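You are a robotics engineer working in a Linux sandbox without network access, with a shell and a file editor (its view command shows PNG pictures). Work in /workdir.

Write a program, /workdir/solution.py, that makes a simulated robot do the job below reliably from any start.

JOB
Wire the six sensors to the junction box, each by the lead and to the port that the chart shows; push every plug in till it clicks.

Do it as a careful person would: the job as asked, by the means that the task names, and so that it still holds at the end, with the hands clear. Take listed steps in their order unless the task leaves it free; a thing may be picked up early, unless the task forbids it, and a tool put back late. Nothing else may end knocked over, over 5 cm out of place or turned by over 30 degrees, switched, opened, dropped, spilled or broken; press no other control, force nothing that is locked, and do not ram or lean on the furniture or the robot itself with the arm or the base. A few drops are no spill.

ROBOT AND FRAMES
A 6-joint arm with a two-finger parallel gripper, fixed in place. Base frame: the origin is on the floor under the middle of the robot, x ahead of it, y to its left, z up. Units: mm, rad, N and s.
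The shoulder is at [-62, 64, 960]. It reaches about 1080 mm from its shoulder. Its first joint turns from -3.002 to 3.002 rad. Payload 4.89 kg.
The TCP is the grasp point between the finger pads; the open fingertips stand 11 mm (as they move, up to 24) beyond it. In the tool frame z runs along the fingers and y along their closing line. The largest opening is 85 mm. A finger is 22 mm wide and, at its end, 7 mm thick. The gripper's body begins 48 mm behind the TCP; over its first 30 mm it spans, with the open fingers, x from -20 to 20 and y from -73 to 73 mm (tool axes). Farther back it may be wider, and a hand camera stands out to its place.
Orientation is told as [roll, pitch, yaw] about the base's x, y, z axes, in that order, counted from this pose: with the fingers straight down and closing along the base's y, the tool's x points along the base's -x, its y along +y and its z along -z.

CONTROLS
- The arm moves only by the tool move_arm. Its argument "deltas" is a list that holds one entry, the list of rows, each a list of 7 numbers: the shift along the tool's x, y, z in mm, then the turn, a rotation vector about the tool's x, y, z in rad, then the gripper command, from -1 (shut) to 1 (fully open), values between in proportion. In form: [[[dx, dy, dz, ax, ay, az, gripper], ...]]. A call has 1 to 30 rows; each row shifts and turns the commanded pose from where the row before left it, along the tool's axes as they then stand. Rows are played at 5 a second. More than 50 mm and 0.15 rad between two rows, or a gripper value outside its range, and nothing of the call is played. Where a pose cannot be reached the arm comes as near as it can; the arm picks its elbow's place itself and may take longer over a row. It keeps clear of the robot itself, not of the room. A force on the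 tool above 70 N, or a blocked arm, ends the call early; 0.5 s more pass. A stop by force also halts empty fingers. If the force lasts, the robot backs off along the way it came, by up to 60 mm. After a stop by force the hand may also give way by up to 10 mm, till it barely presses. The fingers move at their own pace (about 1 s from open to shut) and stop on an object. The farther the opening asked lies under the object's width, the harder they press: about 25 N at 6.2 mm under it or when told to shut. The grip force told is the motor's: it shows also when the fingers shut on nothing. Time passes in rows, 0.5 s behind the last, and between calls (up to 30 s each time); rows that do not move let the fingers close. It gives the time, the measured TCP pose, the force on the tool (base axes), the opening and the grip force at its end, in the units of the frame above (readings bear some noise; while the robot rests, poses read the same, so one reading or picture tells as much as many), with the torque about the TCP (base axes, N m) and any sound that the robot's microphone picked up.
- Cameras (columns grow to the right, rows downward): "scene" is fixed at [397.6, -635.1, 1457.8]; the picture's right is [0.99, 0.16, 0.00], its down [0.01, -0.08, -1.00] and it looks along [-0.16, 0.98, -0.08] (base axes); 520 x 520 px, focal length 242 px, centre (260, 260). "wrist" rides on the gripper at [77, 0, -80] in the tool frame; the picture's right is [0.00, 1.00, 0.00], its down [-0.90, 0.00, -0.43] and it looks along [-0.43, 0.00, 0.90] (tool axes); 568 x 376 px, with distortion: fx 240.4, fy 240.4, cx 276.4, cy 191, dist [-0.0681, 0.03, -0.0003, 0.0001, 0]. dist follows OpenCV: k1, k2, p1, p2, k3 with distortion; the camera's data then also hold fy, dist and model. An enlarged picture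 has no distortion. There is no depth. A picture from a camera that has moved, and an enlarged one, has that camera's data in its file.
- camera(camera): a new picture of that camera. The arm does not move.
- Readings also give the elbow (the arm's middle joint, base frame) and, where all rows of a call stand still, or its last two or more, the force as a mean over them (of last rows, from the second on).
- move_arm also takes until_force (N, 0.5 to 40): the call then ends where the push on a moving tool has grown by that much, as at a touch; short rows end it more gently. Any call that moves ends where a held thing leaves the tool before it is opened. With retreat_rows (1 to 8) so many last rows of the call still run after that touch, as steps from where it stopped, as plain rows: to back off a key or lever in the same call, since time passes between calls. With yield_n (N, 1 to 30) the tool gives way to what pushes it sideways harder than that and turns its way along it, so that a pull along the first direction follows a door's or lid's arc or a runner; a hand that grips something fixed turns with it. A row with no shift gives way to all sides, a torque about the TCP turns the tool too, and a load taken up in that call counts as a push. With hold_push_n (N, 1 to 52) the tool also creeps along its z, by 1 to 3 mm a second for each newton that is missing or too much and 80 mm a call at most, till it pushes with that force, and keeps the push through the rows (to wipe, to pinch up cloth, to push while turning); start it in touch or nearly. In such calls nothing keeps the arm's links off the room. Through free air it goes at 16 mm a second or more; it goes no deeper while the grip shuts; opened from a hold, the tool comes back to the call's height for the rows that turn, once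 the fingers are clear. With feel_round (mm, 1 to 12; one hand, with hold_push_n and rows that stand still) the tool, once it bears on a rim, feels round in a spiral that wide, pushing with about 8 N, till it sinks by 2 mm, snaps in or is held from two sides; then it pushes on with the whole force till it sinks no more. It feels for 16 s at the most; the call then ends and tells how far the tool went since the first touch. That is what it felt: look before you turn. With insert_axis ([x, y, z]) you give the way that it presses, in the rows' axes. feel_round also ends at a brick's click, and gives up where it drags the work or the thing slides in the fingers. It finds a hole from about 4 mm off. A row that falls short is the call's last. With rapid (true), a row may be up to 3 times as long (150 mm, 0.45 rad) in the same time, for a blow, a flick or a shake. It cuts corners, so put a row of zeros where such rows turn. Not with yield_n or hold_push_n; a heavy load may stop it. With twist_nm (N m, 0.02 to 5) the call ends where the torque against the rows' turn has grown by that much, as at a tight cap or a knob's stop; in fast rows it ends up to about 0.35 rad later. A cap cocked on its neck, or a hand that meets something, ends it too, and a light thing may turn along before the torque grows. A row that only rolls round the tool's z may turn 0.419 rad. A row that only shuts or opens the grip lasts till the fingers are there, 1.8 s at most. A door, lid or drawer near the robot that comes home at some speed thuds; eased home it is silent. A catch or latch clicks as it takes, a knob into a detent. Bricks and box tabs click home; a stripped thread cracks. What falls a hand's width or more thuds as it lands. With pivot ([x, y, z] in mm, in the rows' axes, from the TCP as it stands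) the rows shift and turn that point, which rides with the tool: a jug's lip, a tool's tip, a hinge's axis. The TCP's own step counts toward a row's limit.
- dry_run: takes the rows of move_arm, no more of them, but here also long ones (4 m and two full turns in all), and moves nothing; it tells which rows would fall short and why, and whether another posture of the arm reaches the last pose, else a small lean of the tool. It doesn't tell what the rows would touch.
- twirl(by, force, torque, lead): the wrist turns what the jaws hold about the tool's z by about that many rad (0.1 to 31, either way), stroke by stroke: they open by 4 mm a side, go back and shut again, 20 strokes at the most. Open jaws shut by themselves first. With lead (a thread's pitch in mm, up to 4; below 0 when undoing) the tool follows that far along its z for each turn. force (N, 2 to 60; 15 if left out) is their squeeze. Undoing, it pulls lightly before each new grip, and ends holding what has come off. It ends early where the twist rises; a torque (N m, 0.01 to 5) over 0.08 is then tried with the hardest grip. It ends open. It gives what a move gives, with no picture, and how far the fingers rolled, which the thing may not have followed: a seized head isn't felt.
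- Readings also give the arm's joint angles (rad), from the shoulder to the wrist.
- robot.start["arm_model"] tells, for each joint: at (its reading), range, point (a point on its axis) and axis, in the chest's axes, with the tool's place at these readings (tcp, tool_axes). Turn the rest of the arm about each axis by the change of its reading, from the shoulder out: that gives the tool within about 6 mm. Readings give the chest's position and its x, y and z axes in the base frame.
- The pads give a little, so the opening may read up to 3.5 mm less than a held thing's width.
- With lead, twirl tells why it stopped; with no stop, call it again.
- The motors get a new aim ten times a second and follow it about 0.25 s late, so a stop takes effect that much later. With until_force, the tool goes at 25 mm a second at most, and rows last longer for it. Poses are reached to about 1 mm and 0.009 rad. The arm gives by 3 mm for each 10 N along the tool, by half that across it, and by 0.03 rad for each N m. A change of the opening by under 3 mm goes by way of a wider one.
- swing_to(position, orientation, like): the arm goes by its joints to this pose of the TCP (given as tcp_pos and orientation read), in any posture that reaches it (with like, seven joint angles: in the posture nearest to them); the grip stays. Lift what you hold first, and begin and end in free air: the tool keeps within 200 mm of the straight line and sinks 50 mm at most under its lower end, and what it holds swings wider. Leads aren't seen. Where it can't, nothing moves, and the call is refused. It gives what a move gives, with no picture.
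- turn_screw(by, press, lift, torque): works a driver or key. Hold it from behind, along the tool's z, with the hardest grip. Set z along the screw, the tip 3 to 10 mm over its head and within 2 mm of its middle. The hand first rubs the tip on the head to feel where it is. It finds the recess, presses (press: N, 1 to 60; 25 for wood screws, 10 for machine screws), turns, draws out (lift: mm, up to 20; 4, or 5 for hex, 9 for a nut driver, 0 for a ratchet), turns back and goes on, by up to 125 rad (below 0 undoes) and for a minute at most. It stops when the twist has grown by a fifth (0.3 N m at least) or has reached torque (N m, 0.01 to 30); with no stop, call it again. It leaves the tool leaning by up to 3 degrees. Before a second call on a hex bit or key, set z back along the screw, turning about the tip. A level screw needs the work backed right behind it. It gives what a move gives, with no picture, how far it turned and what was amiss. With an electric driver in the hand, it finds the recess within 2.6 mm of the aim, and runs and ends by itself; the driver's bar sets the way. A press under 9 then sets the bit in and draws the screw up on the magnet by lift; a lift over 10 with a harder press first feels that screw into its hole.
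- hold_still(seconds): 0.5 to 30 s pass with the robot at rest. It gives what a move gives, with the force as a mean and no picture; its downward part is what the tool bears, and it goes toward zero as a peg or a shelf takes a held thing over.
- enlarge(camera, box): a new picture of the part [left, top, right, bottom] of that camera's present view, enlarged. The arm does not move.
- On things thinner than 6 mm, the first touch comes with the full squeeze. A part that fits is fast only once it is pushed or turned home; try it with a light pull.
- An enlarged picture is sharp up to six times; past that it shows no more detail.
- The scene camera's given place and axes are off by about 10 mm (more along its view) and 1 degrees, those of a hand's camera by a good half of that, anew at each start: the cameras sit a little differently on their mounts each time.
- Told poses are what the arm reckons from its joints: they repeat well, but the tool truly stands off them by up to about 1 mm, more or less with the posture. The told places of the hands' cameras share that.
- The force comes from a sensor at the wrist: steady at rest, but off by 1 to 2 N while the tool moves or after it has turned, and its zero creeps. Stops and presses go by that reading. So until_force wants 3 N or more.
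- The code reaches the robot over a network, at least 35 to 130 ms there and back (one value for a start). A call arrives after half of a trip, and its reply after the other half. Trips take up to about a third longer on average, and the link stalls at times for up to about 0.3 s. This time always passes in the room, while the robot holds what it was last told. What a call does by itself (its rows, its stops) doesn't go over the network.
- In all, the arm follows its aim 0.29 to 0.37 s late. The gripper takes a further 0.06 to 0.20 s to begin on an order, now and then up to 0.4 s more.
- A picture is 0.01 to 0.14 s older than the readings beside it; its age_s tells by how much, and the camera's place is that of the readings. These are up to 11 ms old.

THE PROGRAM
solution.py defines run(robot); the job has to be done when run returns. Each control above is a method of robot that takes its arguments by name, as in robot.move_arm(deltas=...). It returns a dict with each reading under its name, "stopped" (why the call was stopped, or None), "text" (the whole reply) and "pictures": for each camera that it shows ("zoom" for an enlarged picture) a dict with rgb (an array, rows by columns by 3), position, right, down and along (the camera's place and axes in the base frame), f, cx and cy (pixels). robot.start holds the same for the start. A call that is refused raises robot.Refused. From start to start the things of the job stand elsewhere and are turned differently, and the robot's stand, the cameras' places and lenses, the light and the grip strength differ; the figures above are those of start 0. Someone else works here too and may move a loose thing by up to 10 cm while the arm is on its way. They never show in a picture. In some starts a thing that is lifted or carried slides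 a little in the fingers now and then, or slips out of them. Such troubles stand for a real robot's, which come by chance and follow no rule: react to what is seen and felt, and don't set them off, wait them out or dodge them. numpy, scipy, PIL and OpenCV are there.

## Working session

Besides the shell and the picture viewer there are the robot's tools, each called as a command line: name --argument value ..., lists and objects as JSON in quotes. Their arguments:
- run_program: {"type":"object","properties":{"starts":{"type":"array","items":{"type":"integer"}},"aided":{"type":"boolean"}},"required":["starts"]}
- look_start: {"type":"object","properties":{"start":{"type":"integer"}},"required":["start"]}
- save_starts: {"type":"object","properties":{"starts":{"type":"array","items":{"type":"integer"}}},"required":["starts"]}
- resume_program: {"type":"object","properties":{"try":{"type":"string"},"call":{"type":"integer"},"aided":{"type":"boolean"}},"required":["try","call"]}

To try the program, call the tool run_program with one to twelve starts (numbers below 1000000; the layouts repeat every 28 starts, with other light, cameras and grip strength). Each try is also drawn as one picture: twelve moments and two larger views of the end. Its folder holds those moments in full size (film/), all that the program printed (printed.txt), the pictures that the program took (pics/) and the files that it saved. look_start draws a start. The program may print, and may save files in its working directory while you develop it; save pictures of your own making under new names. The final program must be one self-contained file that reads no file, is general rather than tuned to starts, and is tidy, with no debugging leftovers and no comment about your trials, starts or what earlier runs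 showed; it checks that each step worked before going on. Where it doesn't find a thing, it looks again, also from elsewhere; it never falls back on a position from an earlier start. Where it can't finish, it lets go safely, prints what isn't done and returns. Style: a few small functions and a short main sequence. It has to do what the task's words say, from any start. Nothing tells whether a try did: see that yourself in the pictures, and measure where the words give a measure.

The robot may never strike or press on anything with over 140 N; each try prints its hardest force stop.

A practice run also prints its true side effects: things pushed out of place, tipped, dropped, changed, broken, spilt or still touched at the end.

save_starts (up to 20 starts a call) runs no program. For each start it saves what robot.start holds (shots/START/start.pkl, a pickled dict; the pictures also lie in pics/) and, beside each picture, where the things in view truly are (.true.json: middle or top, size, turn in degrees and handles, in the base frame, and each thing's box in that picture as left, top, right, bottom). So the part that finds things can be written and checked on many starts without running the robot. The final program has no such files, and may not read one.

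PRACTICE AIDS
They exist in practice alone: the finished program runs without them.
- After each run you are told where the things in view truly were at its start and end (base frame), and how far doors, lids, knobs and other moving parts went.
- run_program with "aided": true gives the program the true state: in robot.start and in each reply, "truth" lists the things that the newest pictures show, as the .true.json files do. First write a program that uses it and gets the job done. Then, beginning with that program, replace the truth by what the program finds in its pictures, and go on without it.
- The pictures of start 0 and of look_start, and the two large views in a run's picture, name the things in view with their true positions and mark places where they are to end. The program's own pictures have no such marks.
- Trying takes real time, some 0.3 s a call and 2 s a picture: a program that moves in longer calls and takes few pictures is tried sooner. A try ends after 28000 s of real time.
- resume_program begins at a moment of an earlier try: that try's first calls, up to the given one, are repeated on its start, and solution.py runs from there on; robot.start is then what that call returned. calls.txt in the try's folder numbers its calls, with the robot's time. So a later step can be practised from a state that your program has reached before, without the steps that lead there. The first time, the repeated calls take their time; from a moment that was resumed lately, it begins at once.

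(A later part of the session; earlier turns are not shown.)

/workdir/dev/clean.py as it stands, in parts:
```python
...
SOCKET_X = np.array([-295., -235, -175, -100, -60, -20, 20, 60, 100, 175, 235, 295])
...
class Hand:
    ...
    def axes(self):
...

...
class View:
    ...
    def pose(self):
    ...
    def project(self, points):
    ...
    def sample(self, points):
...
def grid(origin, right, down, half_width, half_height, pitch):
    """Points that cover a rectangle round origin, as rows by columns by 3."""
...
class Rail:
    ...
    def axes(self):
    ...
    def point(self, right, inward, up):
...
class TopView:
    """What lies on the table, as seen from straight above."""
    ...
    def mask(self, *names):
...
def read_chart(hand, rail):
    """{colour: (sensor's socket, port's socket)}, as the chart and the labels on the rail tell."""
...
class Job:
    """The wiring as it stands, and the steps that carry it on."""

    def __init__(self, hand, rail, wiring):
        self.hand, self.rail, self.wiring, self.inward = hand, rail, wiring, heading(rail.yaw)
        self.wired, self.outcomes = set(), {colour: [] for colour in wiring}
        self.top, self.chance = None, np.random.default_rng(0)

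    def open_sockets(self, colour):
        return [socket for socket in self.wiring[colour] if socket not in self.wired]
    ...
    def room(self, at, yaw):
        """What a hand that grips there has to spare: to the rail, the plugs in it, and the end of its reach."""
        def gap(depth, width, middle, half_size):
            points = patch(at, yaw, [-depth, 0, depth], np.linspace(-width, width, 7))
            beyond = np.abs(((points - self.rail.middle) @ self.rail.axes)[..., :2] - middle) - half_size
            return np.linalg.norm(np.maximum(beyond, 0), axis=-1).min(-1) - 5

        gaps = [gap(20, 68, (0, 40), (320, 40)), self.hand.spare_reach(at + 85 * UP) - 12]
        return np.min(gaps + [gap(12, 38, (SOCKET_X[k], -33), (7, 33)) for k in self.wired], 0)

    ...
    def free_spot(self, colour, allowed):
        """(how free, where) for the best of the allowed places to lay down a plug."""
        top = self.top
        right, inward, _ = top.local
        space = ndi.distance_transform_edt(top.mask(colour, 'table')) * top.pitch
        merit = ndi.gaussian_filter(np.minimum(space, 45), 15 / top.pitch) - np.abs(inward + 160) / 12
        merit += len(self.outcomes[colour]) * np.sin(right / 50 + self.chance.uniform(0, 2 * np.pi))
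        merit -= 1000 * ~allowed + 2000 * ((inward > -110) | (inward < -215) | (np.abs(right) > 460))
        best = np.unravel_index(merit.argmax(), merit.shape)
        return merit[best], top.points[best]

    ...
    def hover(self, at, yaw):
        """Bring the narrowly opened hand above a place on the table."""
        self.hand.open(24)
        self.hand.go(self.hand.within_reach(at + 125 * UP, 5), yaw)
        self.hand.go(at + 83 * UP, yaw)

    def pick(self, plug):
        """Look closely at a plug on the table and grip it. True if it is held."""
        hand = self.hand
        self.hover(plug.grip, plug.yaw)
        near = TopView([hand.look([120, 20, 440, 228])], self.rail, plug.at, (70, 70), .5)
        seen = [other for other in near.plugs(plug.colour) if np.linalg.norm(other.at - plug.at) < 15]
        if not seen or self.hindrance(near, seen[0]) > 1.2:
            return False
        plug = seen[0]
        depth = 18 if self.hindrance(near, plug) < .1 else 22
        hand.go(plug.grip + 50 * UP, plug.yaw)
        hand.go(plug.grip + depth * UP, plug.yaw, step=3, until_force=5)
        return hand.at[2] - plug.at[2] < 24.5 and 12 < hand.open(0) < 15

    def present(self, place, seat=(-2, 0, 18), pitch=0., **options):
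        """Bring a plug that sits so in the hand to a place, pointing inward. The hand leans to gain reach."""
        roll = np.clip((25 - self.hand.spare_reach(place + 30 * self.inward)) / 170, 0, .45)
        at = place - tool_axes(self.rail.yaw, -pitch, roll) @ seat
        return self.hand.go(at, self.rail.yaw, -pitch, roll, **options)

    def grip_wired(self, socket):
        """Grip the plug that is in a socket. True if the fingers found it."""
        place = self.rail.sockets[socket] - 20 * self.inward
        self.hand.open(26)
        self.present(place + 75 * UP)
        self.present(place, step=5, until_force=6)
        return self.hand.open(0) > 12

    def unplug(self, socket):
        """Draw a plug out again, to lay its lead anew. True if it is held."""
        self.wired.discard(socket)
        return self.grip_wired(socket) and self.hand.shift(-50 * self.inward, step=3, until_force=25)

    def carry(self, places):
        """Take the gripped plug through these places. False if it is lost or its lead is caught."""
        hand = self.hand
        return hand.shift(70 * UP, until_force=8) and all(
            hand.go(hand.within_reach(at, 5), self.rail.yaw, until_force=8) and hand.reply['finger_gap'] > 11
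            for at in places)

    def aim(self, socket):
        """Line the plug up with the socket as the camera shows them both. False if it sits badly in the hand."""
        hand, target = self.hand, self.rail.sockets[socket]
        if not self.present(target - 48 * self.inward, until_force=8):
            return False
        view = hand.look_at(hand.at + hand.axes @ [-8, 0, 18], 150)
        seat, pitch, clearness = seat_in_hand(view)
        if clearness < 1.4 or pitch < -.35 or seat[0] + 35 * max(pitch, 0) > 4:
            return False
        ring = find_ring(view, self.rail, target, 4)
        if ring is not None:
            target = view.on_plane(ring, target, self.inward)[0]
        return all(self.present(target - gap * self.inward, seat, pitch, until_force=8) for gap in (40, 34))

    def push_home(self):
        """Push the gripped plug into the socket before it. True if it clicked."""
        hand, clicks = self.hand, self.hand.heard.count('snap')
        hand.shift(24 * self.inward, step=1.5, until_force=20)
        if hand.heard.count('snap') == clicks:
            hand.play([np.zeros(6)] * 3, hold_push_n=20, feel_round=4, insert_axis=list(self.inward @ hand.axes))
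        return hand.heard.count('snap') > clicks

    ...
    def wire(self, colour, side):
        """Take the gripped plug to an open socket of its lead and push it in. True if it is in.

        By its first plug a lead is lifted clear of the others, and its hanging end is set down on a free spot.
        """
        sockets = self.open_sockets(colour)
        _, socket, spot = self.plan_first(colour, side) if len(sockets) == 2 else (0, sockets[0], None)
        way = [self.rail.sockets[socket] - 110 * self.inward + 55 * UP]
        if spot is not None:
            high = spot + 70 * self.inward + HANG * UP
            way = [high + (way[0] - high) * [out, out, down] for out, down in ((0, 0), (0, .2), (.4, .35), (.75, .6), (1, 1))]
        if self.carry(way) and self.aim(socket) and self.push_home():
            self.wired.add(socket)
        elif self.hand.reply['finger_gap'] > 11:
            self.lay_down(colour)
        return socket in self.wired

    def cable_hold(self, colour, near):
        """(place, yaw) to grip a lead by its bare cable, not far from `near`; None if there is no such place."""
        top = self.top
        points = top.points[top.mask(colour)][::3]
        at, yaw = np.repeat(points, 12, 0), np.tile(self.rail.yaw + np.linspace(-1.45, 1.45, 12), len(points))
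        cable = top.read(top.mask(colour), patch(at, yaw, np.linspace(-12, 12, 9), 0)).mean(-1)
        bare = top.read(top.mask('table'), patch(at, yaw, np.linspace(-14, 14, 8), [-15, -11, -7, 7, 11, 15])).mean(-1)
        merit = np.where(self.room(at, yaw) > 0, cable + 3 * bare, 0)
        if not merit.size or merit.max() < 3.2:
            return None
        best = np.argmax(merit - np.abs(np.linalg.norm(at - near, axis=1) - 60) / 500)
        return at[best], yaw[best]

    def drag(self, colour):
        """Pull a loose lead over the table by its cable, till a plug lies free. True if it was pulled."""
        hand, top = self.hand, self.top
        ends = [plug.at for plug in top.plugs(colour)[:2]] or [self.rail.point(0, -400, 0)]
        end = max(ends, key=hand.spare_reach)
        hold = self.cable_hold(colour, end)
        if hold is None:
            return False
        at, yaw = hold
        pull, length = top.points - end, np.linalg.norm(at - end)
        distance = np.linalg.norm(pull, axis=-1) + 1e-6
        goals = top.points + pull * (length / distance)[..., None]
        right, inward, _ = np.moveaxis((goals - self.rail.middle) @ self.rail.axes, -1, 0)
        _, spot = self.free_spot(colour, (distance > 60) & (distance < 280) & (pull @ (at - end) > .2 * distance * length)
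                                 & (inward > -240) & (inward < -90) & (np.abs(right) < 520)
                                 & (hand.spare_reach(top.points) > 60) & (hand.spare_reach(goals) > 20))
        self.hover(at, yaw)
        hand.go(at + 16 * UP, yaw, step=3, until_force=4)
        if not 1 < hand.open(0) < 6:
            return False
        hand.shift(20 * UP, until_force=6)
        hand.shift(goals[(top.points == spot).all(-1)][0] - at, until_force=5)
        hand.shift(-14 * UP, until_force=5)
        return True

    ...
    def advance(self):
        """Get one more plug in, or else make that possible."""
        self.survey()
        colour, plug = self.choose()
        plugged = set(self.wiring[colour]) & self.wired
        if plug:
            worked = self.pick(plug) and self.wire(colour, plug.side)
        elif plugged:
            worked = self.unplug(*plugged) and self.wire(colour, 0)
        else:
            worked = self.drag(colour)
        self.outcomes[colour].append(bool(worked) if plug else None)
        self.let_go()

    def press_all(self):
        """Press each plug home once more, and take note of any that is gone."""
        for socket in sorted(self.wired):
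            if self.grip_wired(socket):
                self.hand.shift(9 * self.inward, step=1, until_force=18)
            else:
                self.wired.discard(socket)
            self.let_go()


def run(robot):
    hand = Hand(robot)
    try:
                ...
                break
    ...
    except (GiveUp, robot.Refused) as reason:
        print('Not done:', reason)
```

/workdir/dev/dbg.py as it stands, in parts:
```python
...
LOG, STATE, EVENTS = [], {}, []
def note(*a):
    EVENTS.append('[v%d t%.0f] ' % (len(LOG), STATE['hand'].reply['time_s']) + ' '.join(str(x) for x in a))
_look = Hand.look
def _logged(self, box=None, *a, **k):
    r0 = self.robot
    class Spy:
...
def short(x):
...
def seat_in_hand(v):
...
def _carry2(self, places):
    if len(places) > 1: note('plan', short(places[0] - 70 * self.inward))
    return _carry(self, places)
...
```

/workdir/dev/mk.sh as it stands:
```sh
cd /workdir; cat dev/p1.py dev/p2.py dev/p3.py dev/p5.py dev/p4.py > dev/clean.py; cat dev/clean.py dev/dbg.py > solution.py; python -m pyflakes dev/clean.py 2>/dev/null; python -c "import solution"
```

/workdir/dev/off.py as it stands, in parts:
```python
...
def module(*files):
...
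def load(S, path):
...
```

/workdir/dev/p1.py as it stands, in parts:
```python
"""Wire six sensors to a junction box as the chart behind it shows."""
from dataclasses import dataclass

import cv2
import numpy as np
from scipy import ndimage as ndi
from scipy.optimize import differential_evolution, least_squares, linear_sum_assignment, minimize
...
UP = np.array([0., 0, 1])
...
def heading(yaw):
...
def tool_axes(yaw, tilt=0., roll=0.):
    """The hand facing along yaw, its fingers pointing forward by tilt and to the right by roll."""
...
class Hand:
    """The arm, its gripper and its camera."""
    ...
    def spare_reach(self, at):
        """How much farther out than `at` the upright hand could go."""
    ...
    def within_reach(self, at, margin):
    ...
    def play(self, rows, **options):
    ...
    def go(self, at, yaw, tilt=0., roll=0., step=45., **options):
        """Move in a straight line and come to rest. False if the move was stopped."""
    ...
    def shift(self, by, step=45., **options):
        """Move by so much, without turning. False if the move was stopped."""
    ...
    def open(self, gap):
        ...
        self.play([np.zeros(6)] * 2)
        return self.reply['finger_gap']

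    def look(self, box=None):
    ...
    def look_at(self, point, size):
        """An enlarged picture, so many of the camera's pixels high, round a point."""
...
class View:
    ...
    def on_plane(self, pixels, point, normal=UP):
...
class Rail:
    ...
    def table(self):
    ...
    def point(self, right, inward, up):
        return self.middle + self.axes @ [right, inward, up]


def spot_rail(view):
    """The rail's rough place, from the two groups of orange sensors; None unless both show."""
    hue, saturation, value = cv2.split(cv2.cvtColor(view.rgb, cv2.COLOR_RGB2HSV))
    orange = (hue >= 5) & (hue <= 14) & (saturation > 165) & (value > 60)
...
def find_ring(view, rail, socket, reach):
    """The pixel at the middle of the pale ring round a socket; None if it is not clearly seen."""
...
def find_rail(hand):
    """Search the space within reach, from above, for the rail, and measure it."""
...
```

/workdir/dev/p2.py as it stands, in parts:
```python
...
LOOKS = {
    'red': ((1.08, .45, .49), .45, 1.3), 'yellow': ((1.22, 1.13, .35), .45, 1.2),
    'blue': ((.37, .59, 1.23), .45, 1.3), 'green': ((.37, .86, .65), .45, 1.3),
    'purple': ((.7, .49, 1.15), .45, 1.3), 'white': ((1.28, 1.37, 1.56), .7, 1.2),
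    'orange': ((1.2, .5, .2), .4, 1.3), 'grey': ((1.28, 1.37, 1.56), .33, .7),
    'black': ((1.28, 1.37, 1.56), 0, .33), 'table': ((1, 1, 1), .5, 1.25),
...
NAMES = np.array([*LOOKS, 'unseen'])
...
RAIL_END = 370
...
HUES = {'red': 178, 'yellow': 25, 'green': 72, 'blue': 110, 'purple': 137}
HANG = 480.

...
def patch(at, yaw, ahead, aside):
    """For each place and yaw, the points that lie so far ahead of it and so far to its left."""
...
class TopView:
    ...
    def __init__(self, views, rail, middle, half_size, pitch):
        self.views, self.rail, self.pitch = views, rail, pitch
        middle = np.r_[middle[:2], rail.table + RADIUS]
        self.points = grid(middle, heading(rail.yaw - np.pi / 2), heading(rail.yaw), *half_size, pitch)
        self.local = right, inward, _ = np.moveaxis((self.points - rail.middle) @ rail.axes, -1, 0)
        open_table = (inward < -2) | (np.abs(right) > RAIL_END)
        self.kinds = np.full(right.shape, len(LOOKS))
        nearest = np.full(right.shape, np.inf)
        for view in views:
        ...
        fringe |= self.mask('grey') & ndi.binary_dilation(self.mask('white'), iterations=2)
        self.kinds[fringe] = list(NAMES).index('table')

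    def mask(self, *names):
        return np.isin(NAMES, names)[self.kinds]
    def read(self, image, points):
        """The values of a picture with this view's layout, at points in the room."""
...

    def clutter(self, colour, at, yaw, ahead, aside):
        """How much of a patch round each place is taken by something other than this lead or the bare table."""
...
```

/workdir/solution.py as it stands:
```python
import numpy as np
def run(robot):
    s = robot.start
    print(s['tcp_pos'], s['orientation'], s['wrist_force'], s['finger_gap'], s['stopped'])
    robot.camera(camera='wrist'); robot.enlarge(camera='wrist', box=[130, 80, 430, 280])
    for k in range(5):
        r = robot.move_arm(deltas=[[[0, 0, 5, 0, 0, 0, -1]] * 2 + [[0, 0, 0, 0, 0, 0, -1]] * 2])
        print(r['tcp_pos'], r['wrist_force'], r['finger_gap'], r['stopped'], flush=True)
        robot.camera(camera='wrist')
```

View /workdir/o.png

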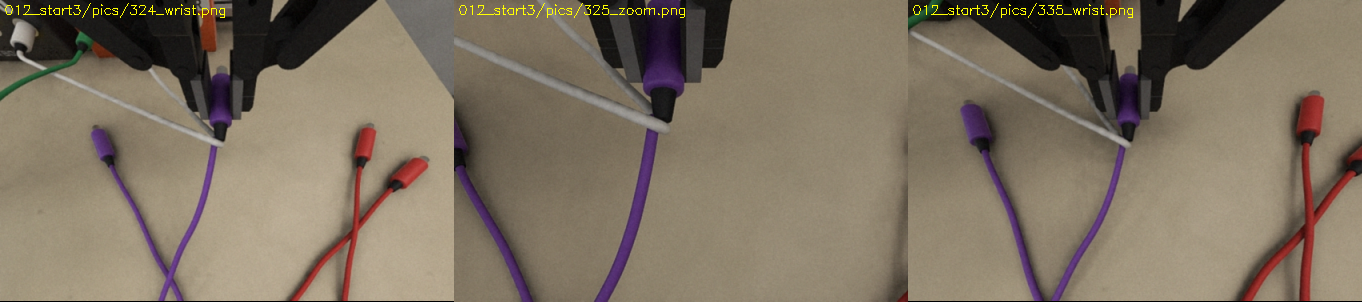

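```bash
cd /workdir
cat dev/sv.py dev/off.py; python - <<'E'
import sys; sys.path.insert(0,'dev')
from off import *
import cv2
S = module('clean.py'); ims=[]
for r in ['010_start0','010_start1','011_start2','007_start3','011_start6','007_start9','010_start11','011_start12']:
    try:
        L = load(S,'runs/'+r); print(r, [type(x).__name__ for x in L], len(L[2]))
    except Exception as e: print(r, e)
E
```

```text
# usage: sv.py run cols scale v1 v2 ...   (v = view count at 'choose'; or 'all')
import sys; sys.path.insert(0,'dev')
from off import *
import cv2
S = module('clean.py')
h, rail, V = load(S, sys.argv[1]); cols, sc = int(sys.argv[2]), float(sys.argv[3])
ends = [v.index + 1 for v in V if v.by[0] == 'survey' or v.by[1] == 'survey'][3::4]
want = ends if sys.argv[4] == 'all' else [int(a) for a in sys.argv[4:]]
ims = []
for e in want:
    P = S.grid(np.r_[rail.point(0,-130,0)[:2], rail.table+7], rail.axes[:,0], -rail.axes[:,1], 520, 190, 1/sc)
    im = np.zeros(P.shape, np.uint8); near = np.full(P.shape[:2], 1e9)
    for v in V[e-4:e]:
        px = v.project(P); ok = (px > 1).all(-1) & (px < np.array(v.rgb.shape[1::-1]) - 2).all(-1)
        d = np.linalg.norm(P - v.pose()[0], axis=-1); b = ok & (d < near)
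        im[b] = np.clip(v.sample(P), 0, 255)[b]; near[b] = d[b]
    im = im[..., ::-1].copy(); cv2.putText(im, 'v%d' % e, (4, 16), 0, .6, (0,255,255), 2); ims.append(im)
while len(ims) % cols: ims.append(ims[0]*0)
cv2.imwrite('o.png', np.vstack([np.hstack(ims[i:i+cols]) for i in range(0, len(ims), cols)]))
import pickle, sys, importlib.util, numpy as np, glob
np.set_printoptions(precision=2, suppress=True, linewidth=170)
def module(*files):
    import types
    m = types.ModuleType('sol'); sys.modules['sol'] = m
    exec(compile(''.join(open('/workdir/dev/' + f).read() for f in files), 'sol', 'exec'), m.__dict__); return m
def load(S, path):
    d = pickle.load(open(path + '/log.pkl', 'rb'))
    class R: start = d['start']
    h = S.Hand(R); h.mount_error = d['err']; views = []
    for i, l in enumerate(d['log']):
        h.reply = l['reply']; v = S.View(h, l['pic']); v.truth = l['truth']; v.by = l['by']; v.reply = l['reply']; v.wired = l.get('wired', set()); v.index = i; views.append(v)
    return h, (S.Rail(d['sockets']) if d['sockets'] is not None else None), views
PAL = np.array([(220,30,30),(240,220,0),(30,60,255),(0,170,60),(160,40,220),(255,255,255),(255,130,0),(120,120,120),(0,0,0),(190,170,130),(60,40,40)],np.uint8)
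def draw(S, T, plugs=(), sc=1):
    import cv2
    im = cv2.resize(PAL[T.kinds], None, fx=sc, fy=sc, interpolation=cv2.INTER_NEAREST)
    def px(p): return tuple((((p - T.points[0,0]) @ T.rail.axes)[:2] / T.pitch * sc + sc/2).astype(int).tolist())
    for p in plugs:
        cv2.line(im, px(p.at), px(p.at + 35 * S.heading(p.yaw)), (0,255,255), 1); cv2.circle(im, px(p.at), 2, (0,255,255), -1)
    return im[::-1, :, ::-1].copy()
010_start0 ['Hand', 'Rail', 'list'] 109
010_start1 ['Hand', 'Rail', 'list'] 110
011_start2 ['Hand', 'Rail', 'list'] 126
007_start3 ['Hand', 'Rail', 'list'] 16
011_start6 ['Hand', 'Rail', 'list'] 88
007_start9 ['Hand', 'Rail', 'list'] 16
010_start11 ['Hand', 'Rail', 'list'] 99
011_start12 ['Hand', 'Rail', 'list'] 109
```

```bash
cd /workdir && cat > dev/first.py <<'E'
# usage: first.py cols scale run[:v] ...  renders the survey that ends at view v (default 16)
import sys; sys.path.insert(0,'dev')
from off import *
import cv2
S = module('clean.py'); ims = []; cols, sc = int(sys.argv[1]), float(sys.argv[2])
for a in sys.argv[3:]:
    r, e = (a.split(':') + [16])[:2]; e = int(e)
    h, rail, V = load(S, 'runs/' + r)
    P = S.grid(np.r_[rail.point(0,-130,0)[:2], rail.table+7], rail.axes[:,0], -rail.axes[:,1], 560, 190, 1/sc)
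    im = np.zeros(P.shape, np.uint8); near = np.full(P.shape[:2], 1e9)
    for v in V[e-(3 if r[:3] == '007' else 4):e]:
        px = v.project(P); ok = (px > 1).all(-1) & (px < np.array(v.rgb.shape[1::-1]) - 2).all(-1)
        d = np.linalg.norm(P - v.pose()[0], axis=-1); b = ok & (d < near)
        im[b] = np.clip(v.sample(P), 0, 255)[b]; near[b] = d[b]
    im = im[..., ::-1].copy(); cv2.putText(im, a, (4, 16), 0, .6, (0,255,255), 2); ims.append(im)
while len(ims) % cols: ims.append(ims[0]*0)
cv2.imwrite('o.png', np.vstack([np.hstack(ims[i:i+cols]) for i in range(0, len(ims), cols)]))
E
python dev/first.py 2 0.62 010_start0 010_start1 011_start2 007_start3 011_start6 007_start9 010_start11 011_start12
```

```text
(no output)
```

View /workdir/o.png

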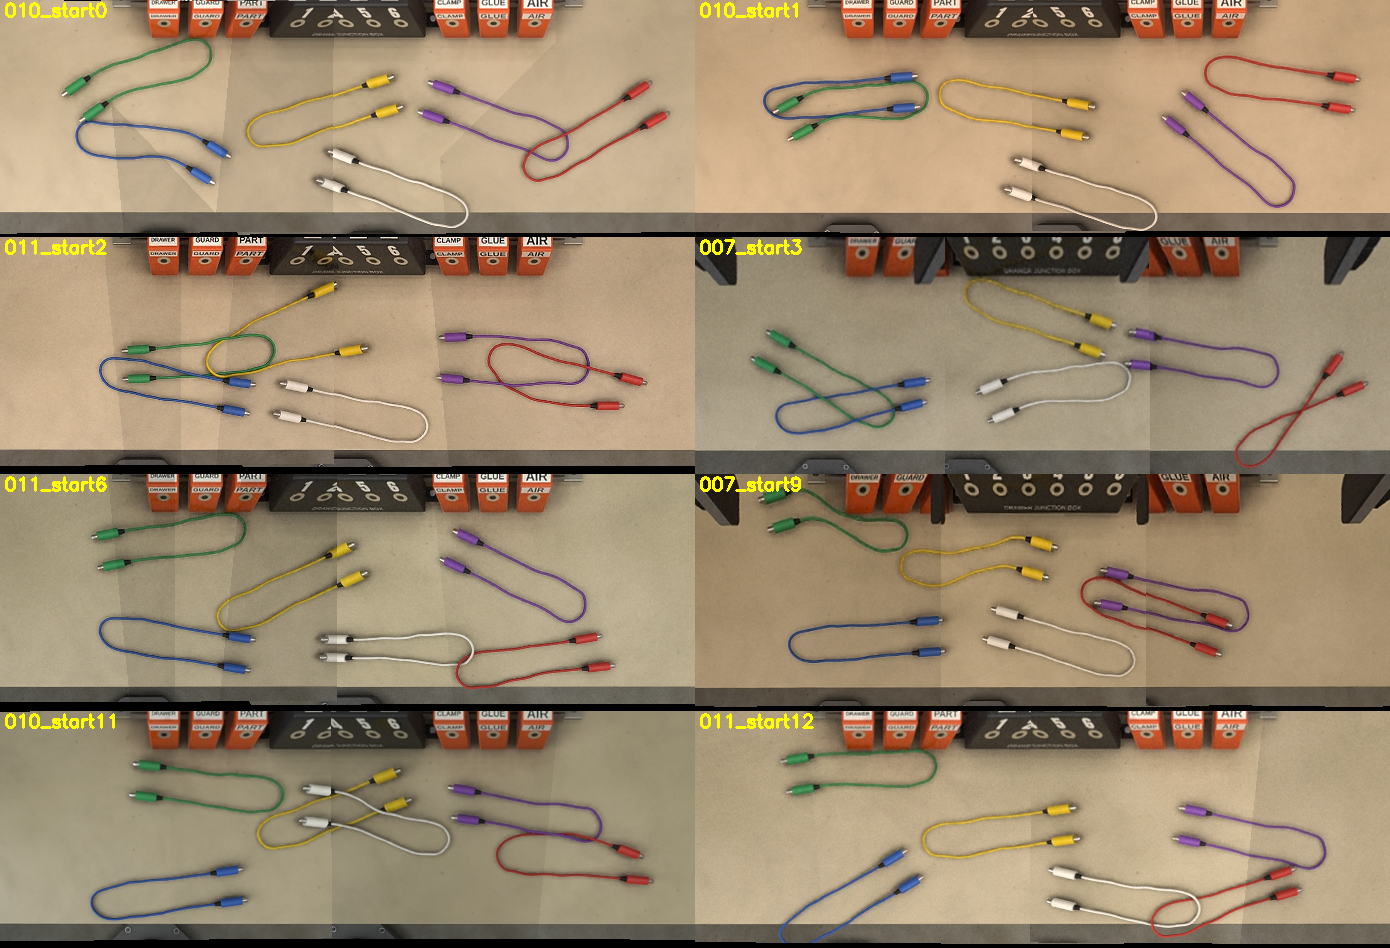

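```bash
cd /workdir && cat > dev/c4.py <<'E'
import sys; sys.path.insert(0,'dev')
from off import *
import cv2
S = module('clean.py')
W={'red':(0,5),'yellow':(1,3),'blue':(2,6),'green':(9,4),'white':(10,8),'purple':(11,7)}
ims={c:np.full((300,420,3),255,np.uint8) for c in W}
for r in ['010_start0','010_start1','011_start2','011_start6','010_start11','011_start12']:
    h, rail, V = load(S,'runs/'+r)
    T = S.TopView(V[-4:], rail, rail.point(0,-120,0),(640,220),1.4)
    for c,(a,b) in W.items():
        m=T.mask(c); x=T.local[0][m]-(S.SOCKET_X[a]+S.SOCKET_X[b])/2+210; y=-T.local[1][m]
        ok=(x>0)&(x<419)&(y>0)&(y<299); ims[c][y[ok].astype(int),x[ok].astype(int)]=(90,90,90)
for c,(a,b) in W.items():
    half=abs(S.SOCKET_X[a]-S.SOCKET_X[b])/2
    for y in range(240):
        for s in (-1,1): ims[c][y,int(210+s*(half*(1-y/300)+30))]=(0,0,255)
    ims[c][240,150:270]=(0,0,255); cv2.putText(ims[c],c,(4,290),0,.6,(0,0,0),1)
L=list(ims.values()); cv2.imwrite('o.png',np.vstack([np.hstack(L[:3]),np.hstack(L[3:])]))
E
python dev/c4.py
```

```text
(no output)
```

View /workdir/o.png

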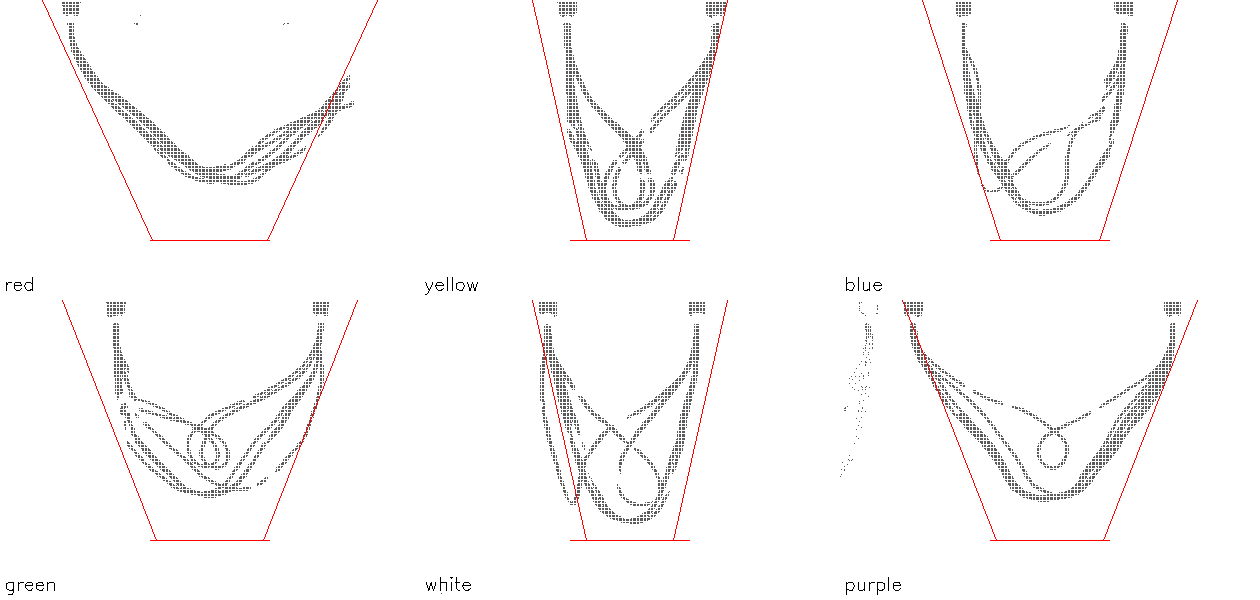

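```bash
cd /workdir && ls -ld --time-style=full-iso runs/011_start*/film.png runs/012_start3/film.png | awk '{print $7,$9}'; cp dev/p4.py dev/p4_v3.py; cp dev/p2.py dev/p2_v3.py; cp dev/p1.py dev/p1_v3.py
python - <<'E'
import re
p=open('dev/p1.py').read()
p=p.replace('''from dataclasses import dataclass

import cv2''','''from dataclasses import dataclass
from functools import cache
from itertools import permutations

import cv2''')
p=p.replace('''        return self.middle + self.axes @ [right, inward, up]
''','''        return self.middle + self.axes @ [right, inward, up]

    def local(self, points):
        """(right, inward, up) of points in the room."""
        return np.moveaxis((points - self.middle) @ self.axes, -1, 0)
''')
open('dev/p1.py','w').write(p)
p=open('dev/p2.py').read()
p=p.replace("self.local = right, inward, _ = np.moveaxis((self.points - rail.middle) @ rail.axes, -1, 0)","self.right, self.inward, _ = rail.local(self.points)")
p=p.replace("open_table = (inward < -2) | (np.abs(right) > RAIL_END)","open_table = (self.inward < -2) | (np.abs(self.right) > RAIL_END)")
p=p.replace("np.full(right.shape, len(LOOKS))","np.full(open_table.shape, len(LOOKS))").replace("np.full(right.shape, np.inf)","np.full(open_table.shape, np.inf)")
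p=p.replace("self.views, self.rail, self.pitch = views, rail, pitch","self.rail, self.pitch = rail, pitch")
p=p.replace('''        self.kinds[fringe] = list(NAMES).index('table')
''','''        self.kinds[fringe] = list(NAMES).index('table')
        self.bulky = ndi.grey_opening(~self.mask('table'), round(8 / pitch))
''')
i=p.index('    def clutter(')
p=p[:i]+'''    def clutter(self, plug):
        """0 for a plug that lies free, over 1 if something lies on it or in the way of the fingers."""
        along = np.arange(-12, 13, 2)
        body, fingers = (patch(plug.grip, plug.yaw, along, aside) for aside in (np.r_[-4:5:2], np.r_[-21:-12, 13:22]))
        return (10 * self.read(~self.mask(plug.colour, 'table'), body).mean()
                + 3 * self.read(~self.mask('table'), fingers).mean() + 10 * self.read(self.bulky, fingers).mean())
'''
open('dev/p2.py','w').write(p)
E
cat > dev/p4.py <<'E'


class Job:
    """The wiring as it stands, and the steps that carry it on."""

    def __init__(self, hand, rail, wiring):
        self.hand, self.rail, self.wiring, self.inward = hand, rail, wiring, heading(rail.yaw)
        self.wired, self.top, self.chance = set(), None, np.random.default_rng(0)
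        self.above = {colour: set() for colour in wiring}  # the leads wired since this one was last lifted
        self.tries = {colour: '' for colour in wiring}  # since its last plug went in: p for picked, l for loosened

    def open_sockets(self, colour):
        return [socket for socket in self.wiring[colour] if socket not in self.wired]

    def loose_leads(self):
        return list(filter(self.open_sockets, self.wiring))

    def survey(self):
        hand, rail, views = self.hand, self.rail, []
        for right in sorted((-280, 240), key=lambda x: np.linalg.norm(rail.point(x, 0, 0) - hand.at)):
            hand.go(hand.within_reach(rail.point(right, -130, 280), 10), rail.yaw)
            views += [hand.look([0, 0, 300, 228]), hand.look([268, 0, 568, 228])]
        self.top = TopView(views, rail, rail.point(0, -120, 0), (640, 220), 1.4)

    def room(self, at, yaw):
        """What a hand that grips there has to spare: to the rail, the plugs in it, and the end of its reach."""
        def gap(depth, width, middle, half_size):
            points = patch(at, yaw, [-depth, 0, depth], np.linspace(-width, width, 7))
            beyond = np.abs(((points - self.rail.middle) @ self.rail.axes)[..., :2] - middle) - half_size
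            return np.linalg.norm(np.maximum(beyond, 0), axis=-1).min(-1) - 5

        gaps = [gap(20, 68, (0, 40), (320, 40)), self.hand.spare_reach(at + 85 * UP) - 12]
        return np.min(gaps + [gap(12, 38, (SOCKET_X[k], -33), (7, 33)) for k in self.wired], 0)

    def in_loops(self, colours, points):
        """Which points lie within the loops in which these leads hang once they are wired."""
        right, inward, _ = self.rail.local(points)
        inside = np.zeros(right.shape, bool)
        for first, second in (SOCKET_X[list(self.wiring[colour])] for colour in colours):
            half, aside = abs(first - second) / 2, np.abs(right - (first + second) / 2)
            inside |= (aside < half * (1 + inward / 300) + 30) & (inward > half / 2 - 275)
        return inside

    def free_spot(self, colour, allowed):
        """(how free, where) for the best of the allowed places to lay down a plug."""
        top = self.top
        space = ndi.distance_transform_edt(top.mask(colour, 'table')) * top.pitch
        merit = ndi.gaussian_filter(np.minimum(space, 75), 15 / top.pitch) - np.abs(top.inward + 160) / 8
        merit += 2 * len(self.tries[colour]) * np.sin(top.right / 50 + self.chance.uniform(0, 2 * np.pi))
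        merit -= 1000 * ~allowed + 2000 * ((top.inward > -110) | (top.inward < -215) | (np.abs(top.right) > 460))
        best = np.unravel_index(merit.argmax(), merit.shape)
        return merit[best], top.points[best]

    def plan_first(self, colour, side):
        """(merit, socket, spot): where a lead's first plug goes, and where its other end is to be set down.

        A lead keeps its bend, and curls unless the plug on its right side (side > 0) goes into the right socket.
        The end that is set down creeps back towards the socket, so the spot lies beyond the free place.
        """
        plans, reached = [], self.hand.spare_reach(self.top.points + HANG * UP) > -10
        for socket, second in self.wiring[colour], self.wiring[colour][::-1]:
            way = np.sign(second - socket)
            beyond = (self.top.right - SOCKET_X[socket]) * way
            merit, spot = self.free_spot(colour, reached & (beyond > 120) & (beyond < 325))
            plans.append((merit - 12 * side * way, socket, spot + 35 * way * self.rail.axes[:, 0]))
        return max(plans, key=lambda plan: plan[0])

    def reachable_plugs(self, colour):
        plugs = self.top.plugs(colour)[:len(self.open_sockets(colour))]
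        for plug, other in zip(plugs, plugs[::-1]):
            plug.side = np.sign(np.cross(heading(plug.yaw), other.at - plug.at)[2])
        return [plug for plug in plugs if self.room(plug.grip, plug.yaw) > 0]

    def choose(self):
        """The lead to go on with, and the plug to pick it up by (None if it has to be loosened first).

        A lead that is lifted from inside a loop which lies over it gets hooked; the order keeps that rare.
        """
        plugs = {colour: self.reachable_plugs(colour) for colour in self.loose_leads()}

        @cache
        def trouble(colour, before):
            over, cable = self.above[colour] | before, self.top.points[self.top.mask(colour)]
            free = sum(not self.in_loops(over, plug.at) for plug in plugs[colour])
            return (4, .5, 0)[free] + 2 * self.in_loops(over, cable).sum() / (len(cable) + 1)

        options = []
        for colour, tries in ((colour, self.tries[colour]) for colour in plugs):
            cost = 20 * len(self.open_sockets(colour)) + len(tries) + min(
                sum(trouble(lead, frozenset(order[:k])) for k, lead in enumerate(order))
                for order in permutations(plugs) if order[0] == colour)
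            repeats = {kind: 1.6 * (len(tries) - len(tries.rstrip(kind))) for kind in 'pl'}
            options.append((cost + 3 + repeats['l'], colour, None))
            for plug in (plug for plug in plugs[colour] if self.top.clutter(plug) < 1):
                crowding = 1 - np.clip(self.plan_first(colour, plug.side)[0] / 70, 0, 1)
                risk = self.top.clutter(plug) + crowding + 4 * self.in_loops(self.above[colour], plug.at)
                options.append((cost + risk + repeats['p'], colour, plug))
        return min(options, key=lambda option: option[0])[1:]

    def hover(self, at, yaw):
        """Bring the narrowly opened hand above a place on the table."""
        self.hand.open(24)
        self.hand.go(self.hand.within_reach(at + 125 * UP, 5), yaw)
        self.hand.go(at + 83 * UP, yaw)

    def pick(self, plug):
        """Look closely at a plug on the table and grip it. True if it is held."""
        hand = self.hand
        self.hover(plug.grip, plug.yaw)
        near = TopView([hand.look([120, 20, 440, 228])], self.rail, plug.at, (70, 70), .5)
        plug = next((seen for seen in near.plugs(plug.colour) if np.linalg.norm(seen.at - plug.at) < 15), None)
        if plug is None or near.clutter(plug) > 1.2 or self.room(plug.grip, plug.yaw) < -3:
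            return False
        hand.go(plug.grip + 50 * UP, plug.yaw)
        hand.go(plug.grip + (18 if near.clutter(plug) < .1 else 22) * UP, plug.yaw, step=3, until_force=5)
        return hand.at[2] - plug.at[2] < 24.5 and 12 < hand.open(0) < 15

    def present(self, place, seat=(-2, 0, 18), pitch=0., **options):
        """Bring a plug that sits so in the hand to a place, pointing inward. The hand leans to gain reach."""
        roll = np.clip((25 - self.hand.spare_reach(place + 30 * self.inward)) / 170, 0, .45)
        at = place - tool_axes(self.rail.yaw, -pitch, roll) @ seat
        return self.hand.go(at, self.rail.yaw, -pitch, roll, **options)

    def grip_wired(self, socket):
        """Grip the plug that is in a socket. True if the fingers found it."""
        place = self.rail.sockets[socket] - 20 * self.inward
        self.hand.open(26)
        self.present(place + 75 * UP)
        self.present(place, step=5, until_force=6)
        return self.hand.open(0) > 12

    def unplug(self, socket):
        """Draw a plug out again, to lay its lead anew. True if it is held."""
        self.wired.discard(socket)
        return self.grip_wired(socket) and self.hand.shift(-50 * self.inward, step=3, until_force=25)

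    def carry(self, places):
        """Take the gripped plug through these places. False if it is lost or its lead is caught."""
        hand = self.hand
        return hand.shift(70 * UP, until_force=6) and all(
            hand.go(hand.within_reach(at, 5), self.rail.yaw, until_force=6) and hand.reply['finger_gap'] > 11
            for at in places)

    def aim(self, socket):
        """Line the plug up with the socket as the camera shows them both. False if it sits badly in the hand."""
        hand, target = self.hand, self.rail.sockets[socket]
        if not self.present(target - 48 * self.inward, until_force=8):
            return False
        view = hand.look_at(hand.at + hand.axes @ [-8, 0, 18], 150)
        seat, pitch, clearness = seat_in_hand(view)
        if clearness < 1.4 or pitch < -.35 or seat[0] + 35 * max(pitch, 0) > 4:
            return False
        ring = find_ring(view, self.rail, target, 4)
        if ring is not None:
            target = view.on_plane(ring, target, self.inward)[0]
        return all(self.present(target - gap * self.inward, seat, pitch, until_force=8) for gap in (40, 34))

    def push_home(self):
        """Push the gripped plug into the socket before it. True if it clicked."""
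        hand, clicks = self.hand, self.hand.heard.count('snap')
        hand.shift(24 * self.inward, step=1.5, until_force=20)
        if hand.heard.count('snap') == clicks:
            hand.play([np.zeros(6)] * 3, hold_push_n=20, feel_round=4, insert_axis=list(self.inward @ hand.axes))
        return hand.heard.count('snap') > clicks

    def lay_down(self, at, yaw):
        """Put the plug, if it is still held, on the table."""
        if self.hand.reply['finger_gap'] > 11:
            self.hand.go(np.r_[at[:2], self.rail.table + 80], yaw, until_force=12)
            self.hand.go(np.r_[self.hand.at[:2], self.rail.table + 30], yaw, until_force=6)

    def set_aside(self, colour):
        """Back away from a socket, and put the plug on a free place near by."""
        hand, top = self.hand, self.top
        hand.shift(-self.inward * max(0, self.rail.local(hand.at)[1] + 70), until_force=25)
        near = np.linalg.norm((top.points - hand.at)[..., :2], axis=-1) < 170
        safe = (top.inward > -150) | (len(self.open_sockets(colour)) < 2)
        self.lay_down(self.free_spot(colour, near & safe & (self.room(top.points, self.rail.yaw) > 10))[1], self.rail.yaw)

    def wire(self, colour, side):
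        """Take the gripped plug to an open socket of its lead and push it in. True if it is in.

        By its first plug a lead is lifted clear of the others, and its hanging end is set down on a free spot.
        """
        sockets, source = self.open_sockets(colour), (self.hand.at, self.hand.yaw)
        _, socket, spot = self.plan_first(colour, side) if len(sockets) == 2 else (0, sockets[0], None)
        way = [self.rail.sockets[socket] - 110 * self.inward + 55 * UP]
        if spot is not None:
            high = spot + 70 * self.inward + HANG * UP
            lowered = [high + (way[0] - high) * [out, out, down] for out, down in DESCENT]
            way = [self.rail.point(self.rail.local(self.hand.at)[0], -120, HANG - 38), *lowered]
        if not self.carry(way):
            self.lay_down(*source)
            return False
        self.above[colour].clear()
        if not (self.aim(socket) and self.push_home()):
            self.set_aside(colour)
            return False
        self.wired.add(socket)
        for other in self.loose_leads():
            self.above[other] |= {colour} - {other}
        return True

    def cable_hold(self, colour, near):
        """(place, yaw) to grip a lead by its bare cable, not far from `near`; None if there is no such place."""
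        top = self.top
        points = top.points[top.mask(colour)][::3]
        at, yaw = np.repeat(points, 12, 0), np.tile(self.rail.yaw + np.linspace(-1.45, 1.45, 12), len(points))
        cable = top.read(top.mask(colour), patch(at, yaw, np.linspace(-12, 12, 9), 0)).mean(-1)
        bare = top.read(top.mask('table'), patch(at, yaw, np.linspace(-14, 14, 8), [-15, -11, -7, 7, 11, 15])).mean(-1)
        merit = np.where(self.room(at, yaw) > 0, cable + 3 * bare, 0)
        if not merit.size or merit.max() < 3.2:
            return None
        flaws = np.abs(np.linalg.norm(at - near, axis=1) - 60) / 500 + .5 * self.in_loops(self.above[colour], at)
        best = np.argmax(merit - flaws - (merit < 3.2))
        return at[best], yaw[best]

    def drag(self, colour):
        """Pull a loose lead over the table by its cable, till a plug lies free. True if it was pulled."""
        hand, top = self.hand, self.top
        ends = [plug.at for plug in top.plugs(colour)[:2]] or [self.rail.point(0, -400, 0)]
        end = max(ends, key=hand.spare_reach)
        hold = self.cable_hold(colour, end)
        if hold is None:
            return False
        at, yaw = hold
        pull, length = top.points - end, np.linalg.norm(at - end)
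        distance = np.linalg.norm(pull, axis=-1) + 1e-6
        goals = top.points + pull * (length / distance)[..., None]
        right, inward, _ = self.rail.local(goals)
        merit, spot = self.free_spot(
            colour, (distance > 60) & (distance < 280) & (pull @ (at - end) > .2 * distance * length)
            & (inward > -240) & (inward < -90) & (np.abs(right) < 520) & ~self.in_loops(self.above[colour], top.points)
            & (hand.spare_reach(top.points) > 60) & (hand.spare_reach(goals) > 20))
        goal = goals[(top.points == spot).all(-1)][0] if merit > -500 else hand.within_reach(spot, 20)
        self.hover(at, yaw)
        hand.go(at + 16 * UP, yaw, step=3, until_force=4)
        if not 1 < hand.open(0) < 6:
            return False
        hand.shift(20 * UP, until_force=6)
        hand.shift(goal - at, until_force=5)
        hand.shift(-14 * UP, until_force=5)
        return True

    def let_go(self):
        self.hand.open(26)
        self.hand.shift(-70 * self.hand.axes[:, 2])

    def advance(self):
        """Get one more plug in, or else make that possible."""
        self.survey()
        colour, plug = self.choose()
        plugged = set(self.wiring[colour]) & self.wired
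        if plug:
            worked = self.pick(plug) and self.wire(colour, plug.side)
        elif plugged:
            worked = self.unplug(*plugged) and self.wire(colour, 0)
        else:
            worked = self.drag(colour)
        self.tries[colour] = '' if plug and worked else self.tries[colour] + ('p' if plug else 'l')
        self.let_go()

    def press_all(self):
        """Press each plug home once more, and take note of any that is gone."""
        for socket in sorted(self.wired):
            if self.grip_wired(socket):
                self.hand.shift(9 * self.inward, step=1, until_force=18)
            else:
                self.wired.discard(socket)
            self.let_go()


def run(robot):
    hand = Hand(robot)
    try:
        rail = find_rail(hand)
        job = Job(hand, rail, read_chart(hand, rail))
        for _ in range(40):
            job.advance()
            if not job.loose_leads():
                job.press_all()
            if not job.loose_leads():
                break
        job.survey()
    except (GiveUp, robot.Refused) as reason:
        print('Not done:', reason)
E
sed -i 's/^HANG = 480.$/HANG = 480.\nDESCENT = (0, 0), (0, .2), (.4, .35), (.75, .6), (1, 1)/' dev/p2.py
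python - <<'E'
p=open('/workdir/dev/dbg.py').read()
p=p.replace("""' '.join(str(x) for x in a))
""","""' '.join(str(x) for x in a))
    open('events.txt', 'a').write(EVENTS[-1] + '\\n')
""",1)
p=p.replace("if len(places) > 1: note('plan', short(places[0] - 70 * self.inward))","if len(places) > 1: note('plan', short(places[1] - 70 * self.inward))")
open('/workdir/dev/dbg.py','w').write(p)
E
sh dev/mk.sh; cat dev/c3.py
```

```text
00:00:00.000000000 runs/011_start12/film.png
00:00:00.000000000 runs/011_start2/film.png
00:00:00.000000000 runs/011_start3/film.png
00:00:00.000000000 runs/011_start6/film.png
00:00:00.000000000 runs/012_start3/film.png
import sys; sys.path.insert(0,'dev')
from off import *
import time
S = module('clean.py')
W = {'red': (0, 5), 'yellow': (1, 3), 'blue': (2, 6), 'green': (9, 4), 'white': (10, 8), 'purple': (11, 7)}
for p in ['runs/008_start0','runs/008_start11','runs/008_start12']:
    h, rail, V = load(S, p)
    loc = lambda p: ((p - rail.middle) @ rail.axes)[:2].round()
    t=time.time()
    job = S.Job(h, rail, W)
    job.top = S.TopView(V[12:16], rail, rail.point(0,-120,0), (640,220), 1.4)
    c, pl = job.choose(); print(c, pl and (loc(pl.at), pl.side), time.time()-t)
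    t = time.time(); job.room(job.top.points, rail.yaw); print(time.time()-t)
    h.go = lambda at, *a, **k: True; h.open = lambda g: 3
    h.shift = lambda by, **k: abs(by[2]) < 1 and print('   drag', (by @ rail.axes).round())
    for c in W: print(' ', c, loc(job.cable_hold(c, max([p.at for p in job.top.plugs(c)[:2]], key=h.spare_reach))[0]), end=''); job.drag(c)
```

```bash
cd /workdir && cat > dev/c5.py <<'E'
import sys; sys.path.insert(0,'dev')
from off import *
import time
S = module('clean.py')
W = {'red': (0, 5), 'yellow': (1, 3), 'blue': (2, 6), 'green': (9, 4), 'white': (10, 8), 'purple': (11, 7)}
for r in sys.argv[1:]:
    h, rail, V = load(S, 'runs/'+r)
    loc = lambda p: ((p - rail.middle) @ rail.axes)[:2].round().astype(int).tolist()
    job = S.Job(h, rail, W); print(r)
    job.top = T = S.TopView(V[13 if r[:3]=='007' else 12:16], rail, rail.point(0,-120,0), (640,220), 1.4)
    P = {c: T.plugs(c) for c in W}; T.plugs = lambda c: P[c]
    print('  clutter', {c: [round(T.clutter(p),2) for p in P[c][:2]] for c in W})
    while job.loose_leads():
        t=time.time(); c, pl = job.choose()
        print('  ', c, pl and (loc(pl.at), int(pl.side), 'BURIED' if job.in_loops(job.above[c], pl.at) else ''), 'cov %.2f' % job.in_loops(job.above[c], T.points[T.mask(c)]).mean(), pl and (lambda p: (round(p[0]), p[1], loc(p[2])))(job.plan_first(c, pl.side)), '%.1fs' % (time.time()-t))
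        job.wired |= set(W[c]); T.kinds[T.mask(c)] = 9
        for p in P[c]: T.kinds[np.linalg.norm(T.points - p.at, axis=-1) < 32] = 9
        T.bulky = S.ndi.grey_opening(~T.mask('table'), 6)
        for o in job.loose_leads(): job.above[o].add(c)
E
python dev/c5.py 010_start0 010_start1 011_start2 007_start3 011_start6 007_start9 010_start11 011_start12
```

```text
010_start0
  clutter {'red': [np.float64(0.0), np.float64(0.0)], 'yellow': [np.float64(0.0), np.float64(0.0)], 'blue': [np.float64(0.0), np.float64(0.0)], 'green': [np.float64(0.0), np.float64(0.24)], 'white': [np.float64(0.0), np.float64(0.0)], 'purple': [np.float64(0.0), np.float64(0.0)]}
   purple ([139, -128], -1, '') cov 0.00 (69, 7, [263, -159]) 0.8s
   white ([-8, -192], 1, '') cov 0.02 (78, 10, [80, -194]) 0.6s
   yellow ([64, -119], 1, '') cov 0.08 (63, 1, [-42, -159]) 0.4s
   blue ([-237, -222], 1, '') cov 0.20 (87, 6, [-136, -159]) 0.4s
   green ([-438, -78], 1, '') cov 0.14 (87, 9, [-129, -159]) 0.2s
   red None cov 0.00 None 0.0s
010_start1
  clutter {'red': [np.float64(0.0), np.float64(0.0)], 'yellow': [np.float64(0.0), np.float64(0.0)], 'blue': [np.float64(0.0), np.float64(0.52)], 'green': [np.float64(0.08), np.float64(0.21)], 'white': [np.float64(0.0), np.float64(0.0)], 'purple': [np.float64(0.0), np.float64(0.0)]}
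   purple ([214, -142], -1, '') cov 0.00 (68, 7, [322, -211]) 0.9s
   white ([-35, -253], -1, '') cov 0.01 (86, 8, [256, -161]) 0.8s
   blue ([-224, -114], 1, '') cov 0.00 (76, 6, [-205, -199]) 0.4s
   yellow ([47, -155], 1, '') cov 0.60 (74, 3, [-255, -201]) 0.3s
   green ([-410, -108], 1, '') cov 0.07 (87, 9, [-125, -159]) 0.3s
   red None cov 0.15 None 0.0s
011_start2
  clutter {'red': [np.float64(0.0), np.float64(0.0)], 'yellow': [np.float64(0.07), np.float64(0.0)], 'blue': [np.float64(1.7), np.float64(0.0)], 'green': [np.float64(0.0), np.float64(0.54)], 'white': [np.float64(0.0), np.float64(0.0)], 'purple': [np.float64(0.0), np.float64(0.0)]}
   purple ([174, -101], 1, '') cov 0.00 (58, 11, [54, -141]) 0.9s
   white ([-82, -181], 1, '') cov 0.00 (86, 10, [80, -161]) 0.6s
   green ([-336, -168], -1, '') cov 0.00 (87, 4, [159, -159]) 0.3s
   blue ([-184, -219], 1, '') cov 0.00 (63, 6, [-136, -213]) 0.3s
   yellow None cov 0.83 None 0.1s
   red None cov 0.16 None 0.0s
007_start3
  clutter {'red': [np.float64(0.0), np.float64(0.0)], 'yellow': [np.float64(0.03), np.float64(0.0)], 'blue': [np.float64(0.0), np.float64(0.0)], 'green': [np.float64(0.0), np.float64(0.0)], 'white': [np.float64(0.0), np.float64(0.0)], 'purple': [np.float64(0.0), np.float64(0.05)]}
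   purple ([157, -146], -1, '') cov 0.00 (78, 7, [292, -194]) 1.0s
   white ([-83, -181], 1, '') cov 0.14 (73, 10, [12, -201]) 0.6s
   blue ([-212, -211], 1, '') cov 0.00 (84, 6, [-136, -162]) 0.5s
   yellow ([76, -122], 1, '') cov 0.80 (77, 3, [-255, -110]) 0.4s
   green ([-423, -104], 1, '') cov 0.00 (87, 9, [-105, -159]) 0.2s
   red None cov 0.08 None 0.0s
011_start6
  clutter {'red': [np.float64(0.0), np.float64(0.0)], 'yellow': [np.float64(0.05), np.float64(0.0)], 'blue': [np.float64(0.38), np.float64(0.0)], 'green': [np.float64(0.0), np.float64(0.0)], 'white': [np.float64(0.0), np.float64(0.07)], 'purple': [np.float64(0.0), np.float64(0.0)]}
   yellow ([7, -109], 1, '') cov 0.00 (59, 3, [-255, -133]) 1.0s
   purple ([173, -87], -1, '') cov 0.01 (56, 11, [0, -112]) 0.9s
   white ([-18, -207], 1, '') cov 0.17 (87, 10, [74, -159]) 0.6s
   blue ([-183, -252], 1, '') cov 0.23 (85, 6, [-338, -168]) 0.6s
   green ([-377, -86], -1, '') cov 0.29 (87, 4, [96, -159]) 0.5s
   red ([405, -250], 1, '') cov 0.04 (87, 5, [-175, -159]) 0.2s
007_start9
  clutter {'red': [np.float64(0.0), np.float64(0.14)], 'yellow': [np.float64(0.0), np.float64(0.0)], 'blue': [np.float64(0.0), np.float64(0.0)], 'green': [np.float64(0.0), np.float64(0.0)], 'white': [np.float64(0.0), np.float64(0.0)], 'purple': [np.float64(0.57), np.float64(1.0)]}
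   yellow ([-17, -99], 1, '') cov 0.00 (76, 3, [-459, -119]) 0.8s
   red ([263, -222], 1, '') cov 0.03 (70, 5, [-380, -110]) 0.7s
   purple ([111, -151], -1, '') cov 0.02 (87, 7, [327, -159]) 0.6s
   white ([-57, -163], 1, '') cov 0.11 (87, 10, [67, -159]) 0.5s
   green ([-417, -22], -1, '') cov 0.31 (87, 4, [98, -159]) 0.3s
   blue None cov 0.46 None 0.1s
010_start11
  clutter {'red': [np.float64(0.0), np.float64(0.0)], 'yellow': [np.float64(0.0), np.float64(0.41)], 'blue': [np.float64(0.0), np.float64(0.0)], 'green': [np.float64(0.0), np.float64(0.0)], 'white': [np.float64(0.51), np.float64(0.41)], 'purple': [np.float64(0.0), np.float64(0.0)]}
   yellow ([78, -91], 1, '') cov 0.00 (83, 3, [-459, -143]) 0.7s
   purple ([194, -114], -1, '') cov 0.01 (54, 7, [222, -214]) 0.9s
   white ([-50, -119], -1, '') cov 0.25 (63, 10, [70, -159]) 0.5s
   blue ([-188, -247], 1, '') cov 0.22 (82, 6, [-339, -172]) 0.4s
   green ([-325, -77], -1, '') cov 0.43 (87, 4, [138, -159]) 0.3s
   red ([453, -166], -1, '') cov 0.10 (87, 0, [64, -159]) 0.2s
011_start12
  clutter {'red': [np.float64(0.14), np.float64(0.0)], 'yellow': [np.float64(0.0), np.float64(0.0)], 'blue': [np.float64(0.0), np.float64(0.0)], 'green': [np.float64(0.0), np.float64(0.0)], 'white': [np.float64(0.0), np.float64(0.0)], 'purple': [np.float64(0.0), np.float64(0.0)]}
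   purple ([247, -100], 1, '') cov 0.00 (74, 11, [101, -116]) 1.1s
   white ([35, -201], 1, '') cov 0.00 (72, 10, [80, -159]) 1.1s
   yellow ([33, -148], 1, '') cov 0.00 (86, 3, [-459, -161]) 0.7s
   blue ([-216, -220], 1, '') cov 0.11 (87, 6, [-136, -159]) 0.7s
   green ([-386, -66], -1, '') cov 0.23 (87, 4, [110, -159]) 0.4s
   red ([384, -201], -1, '') cov 0.00 (87, 0, [-46, -159]) 0.2s
```

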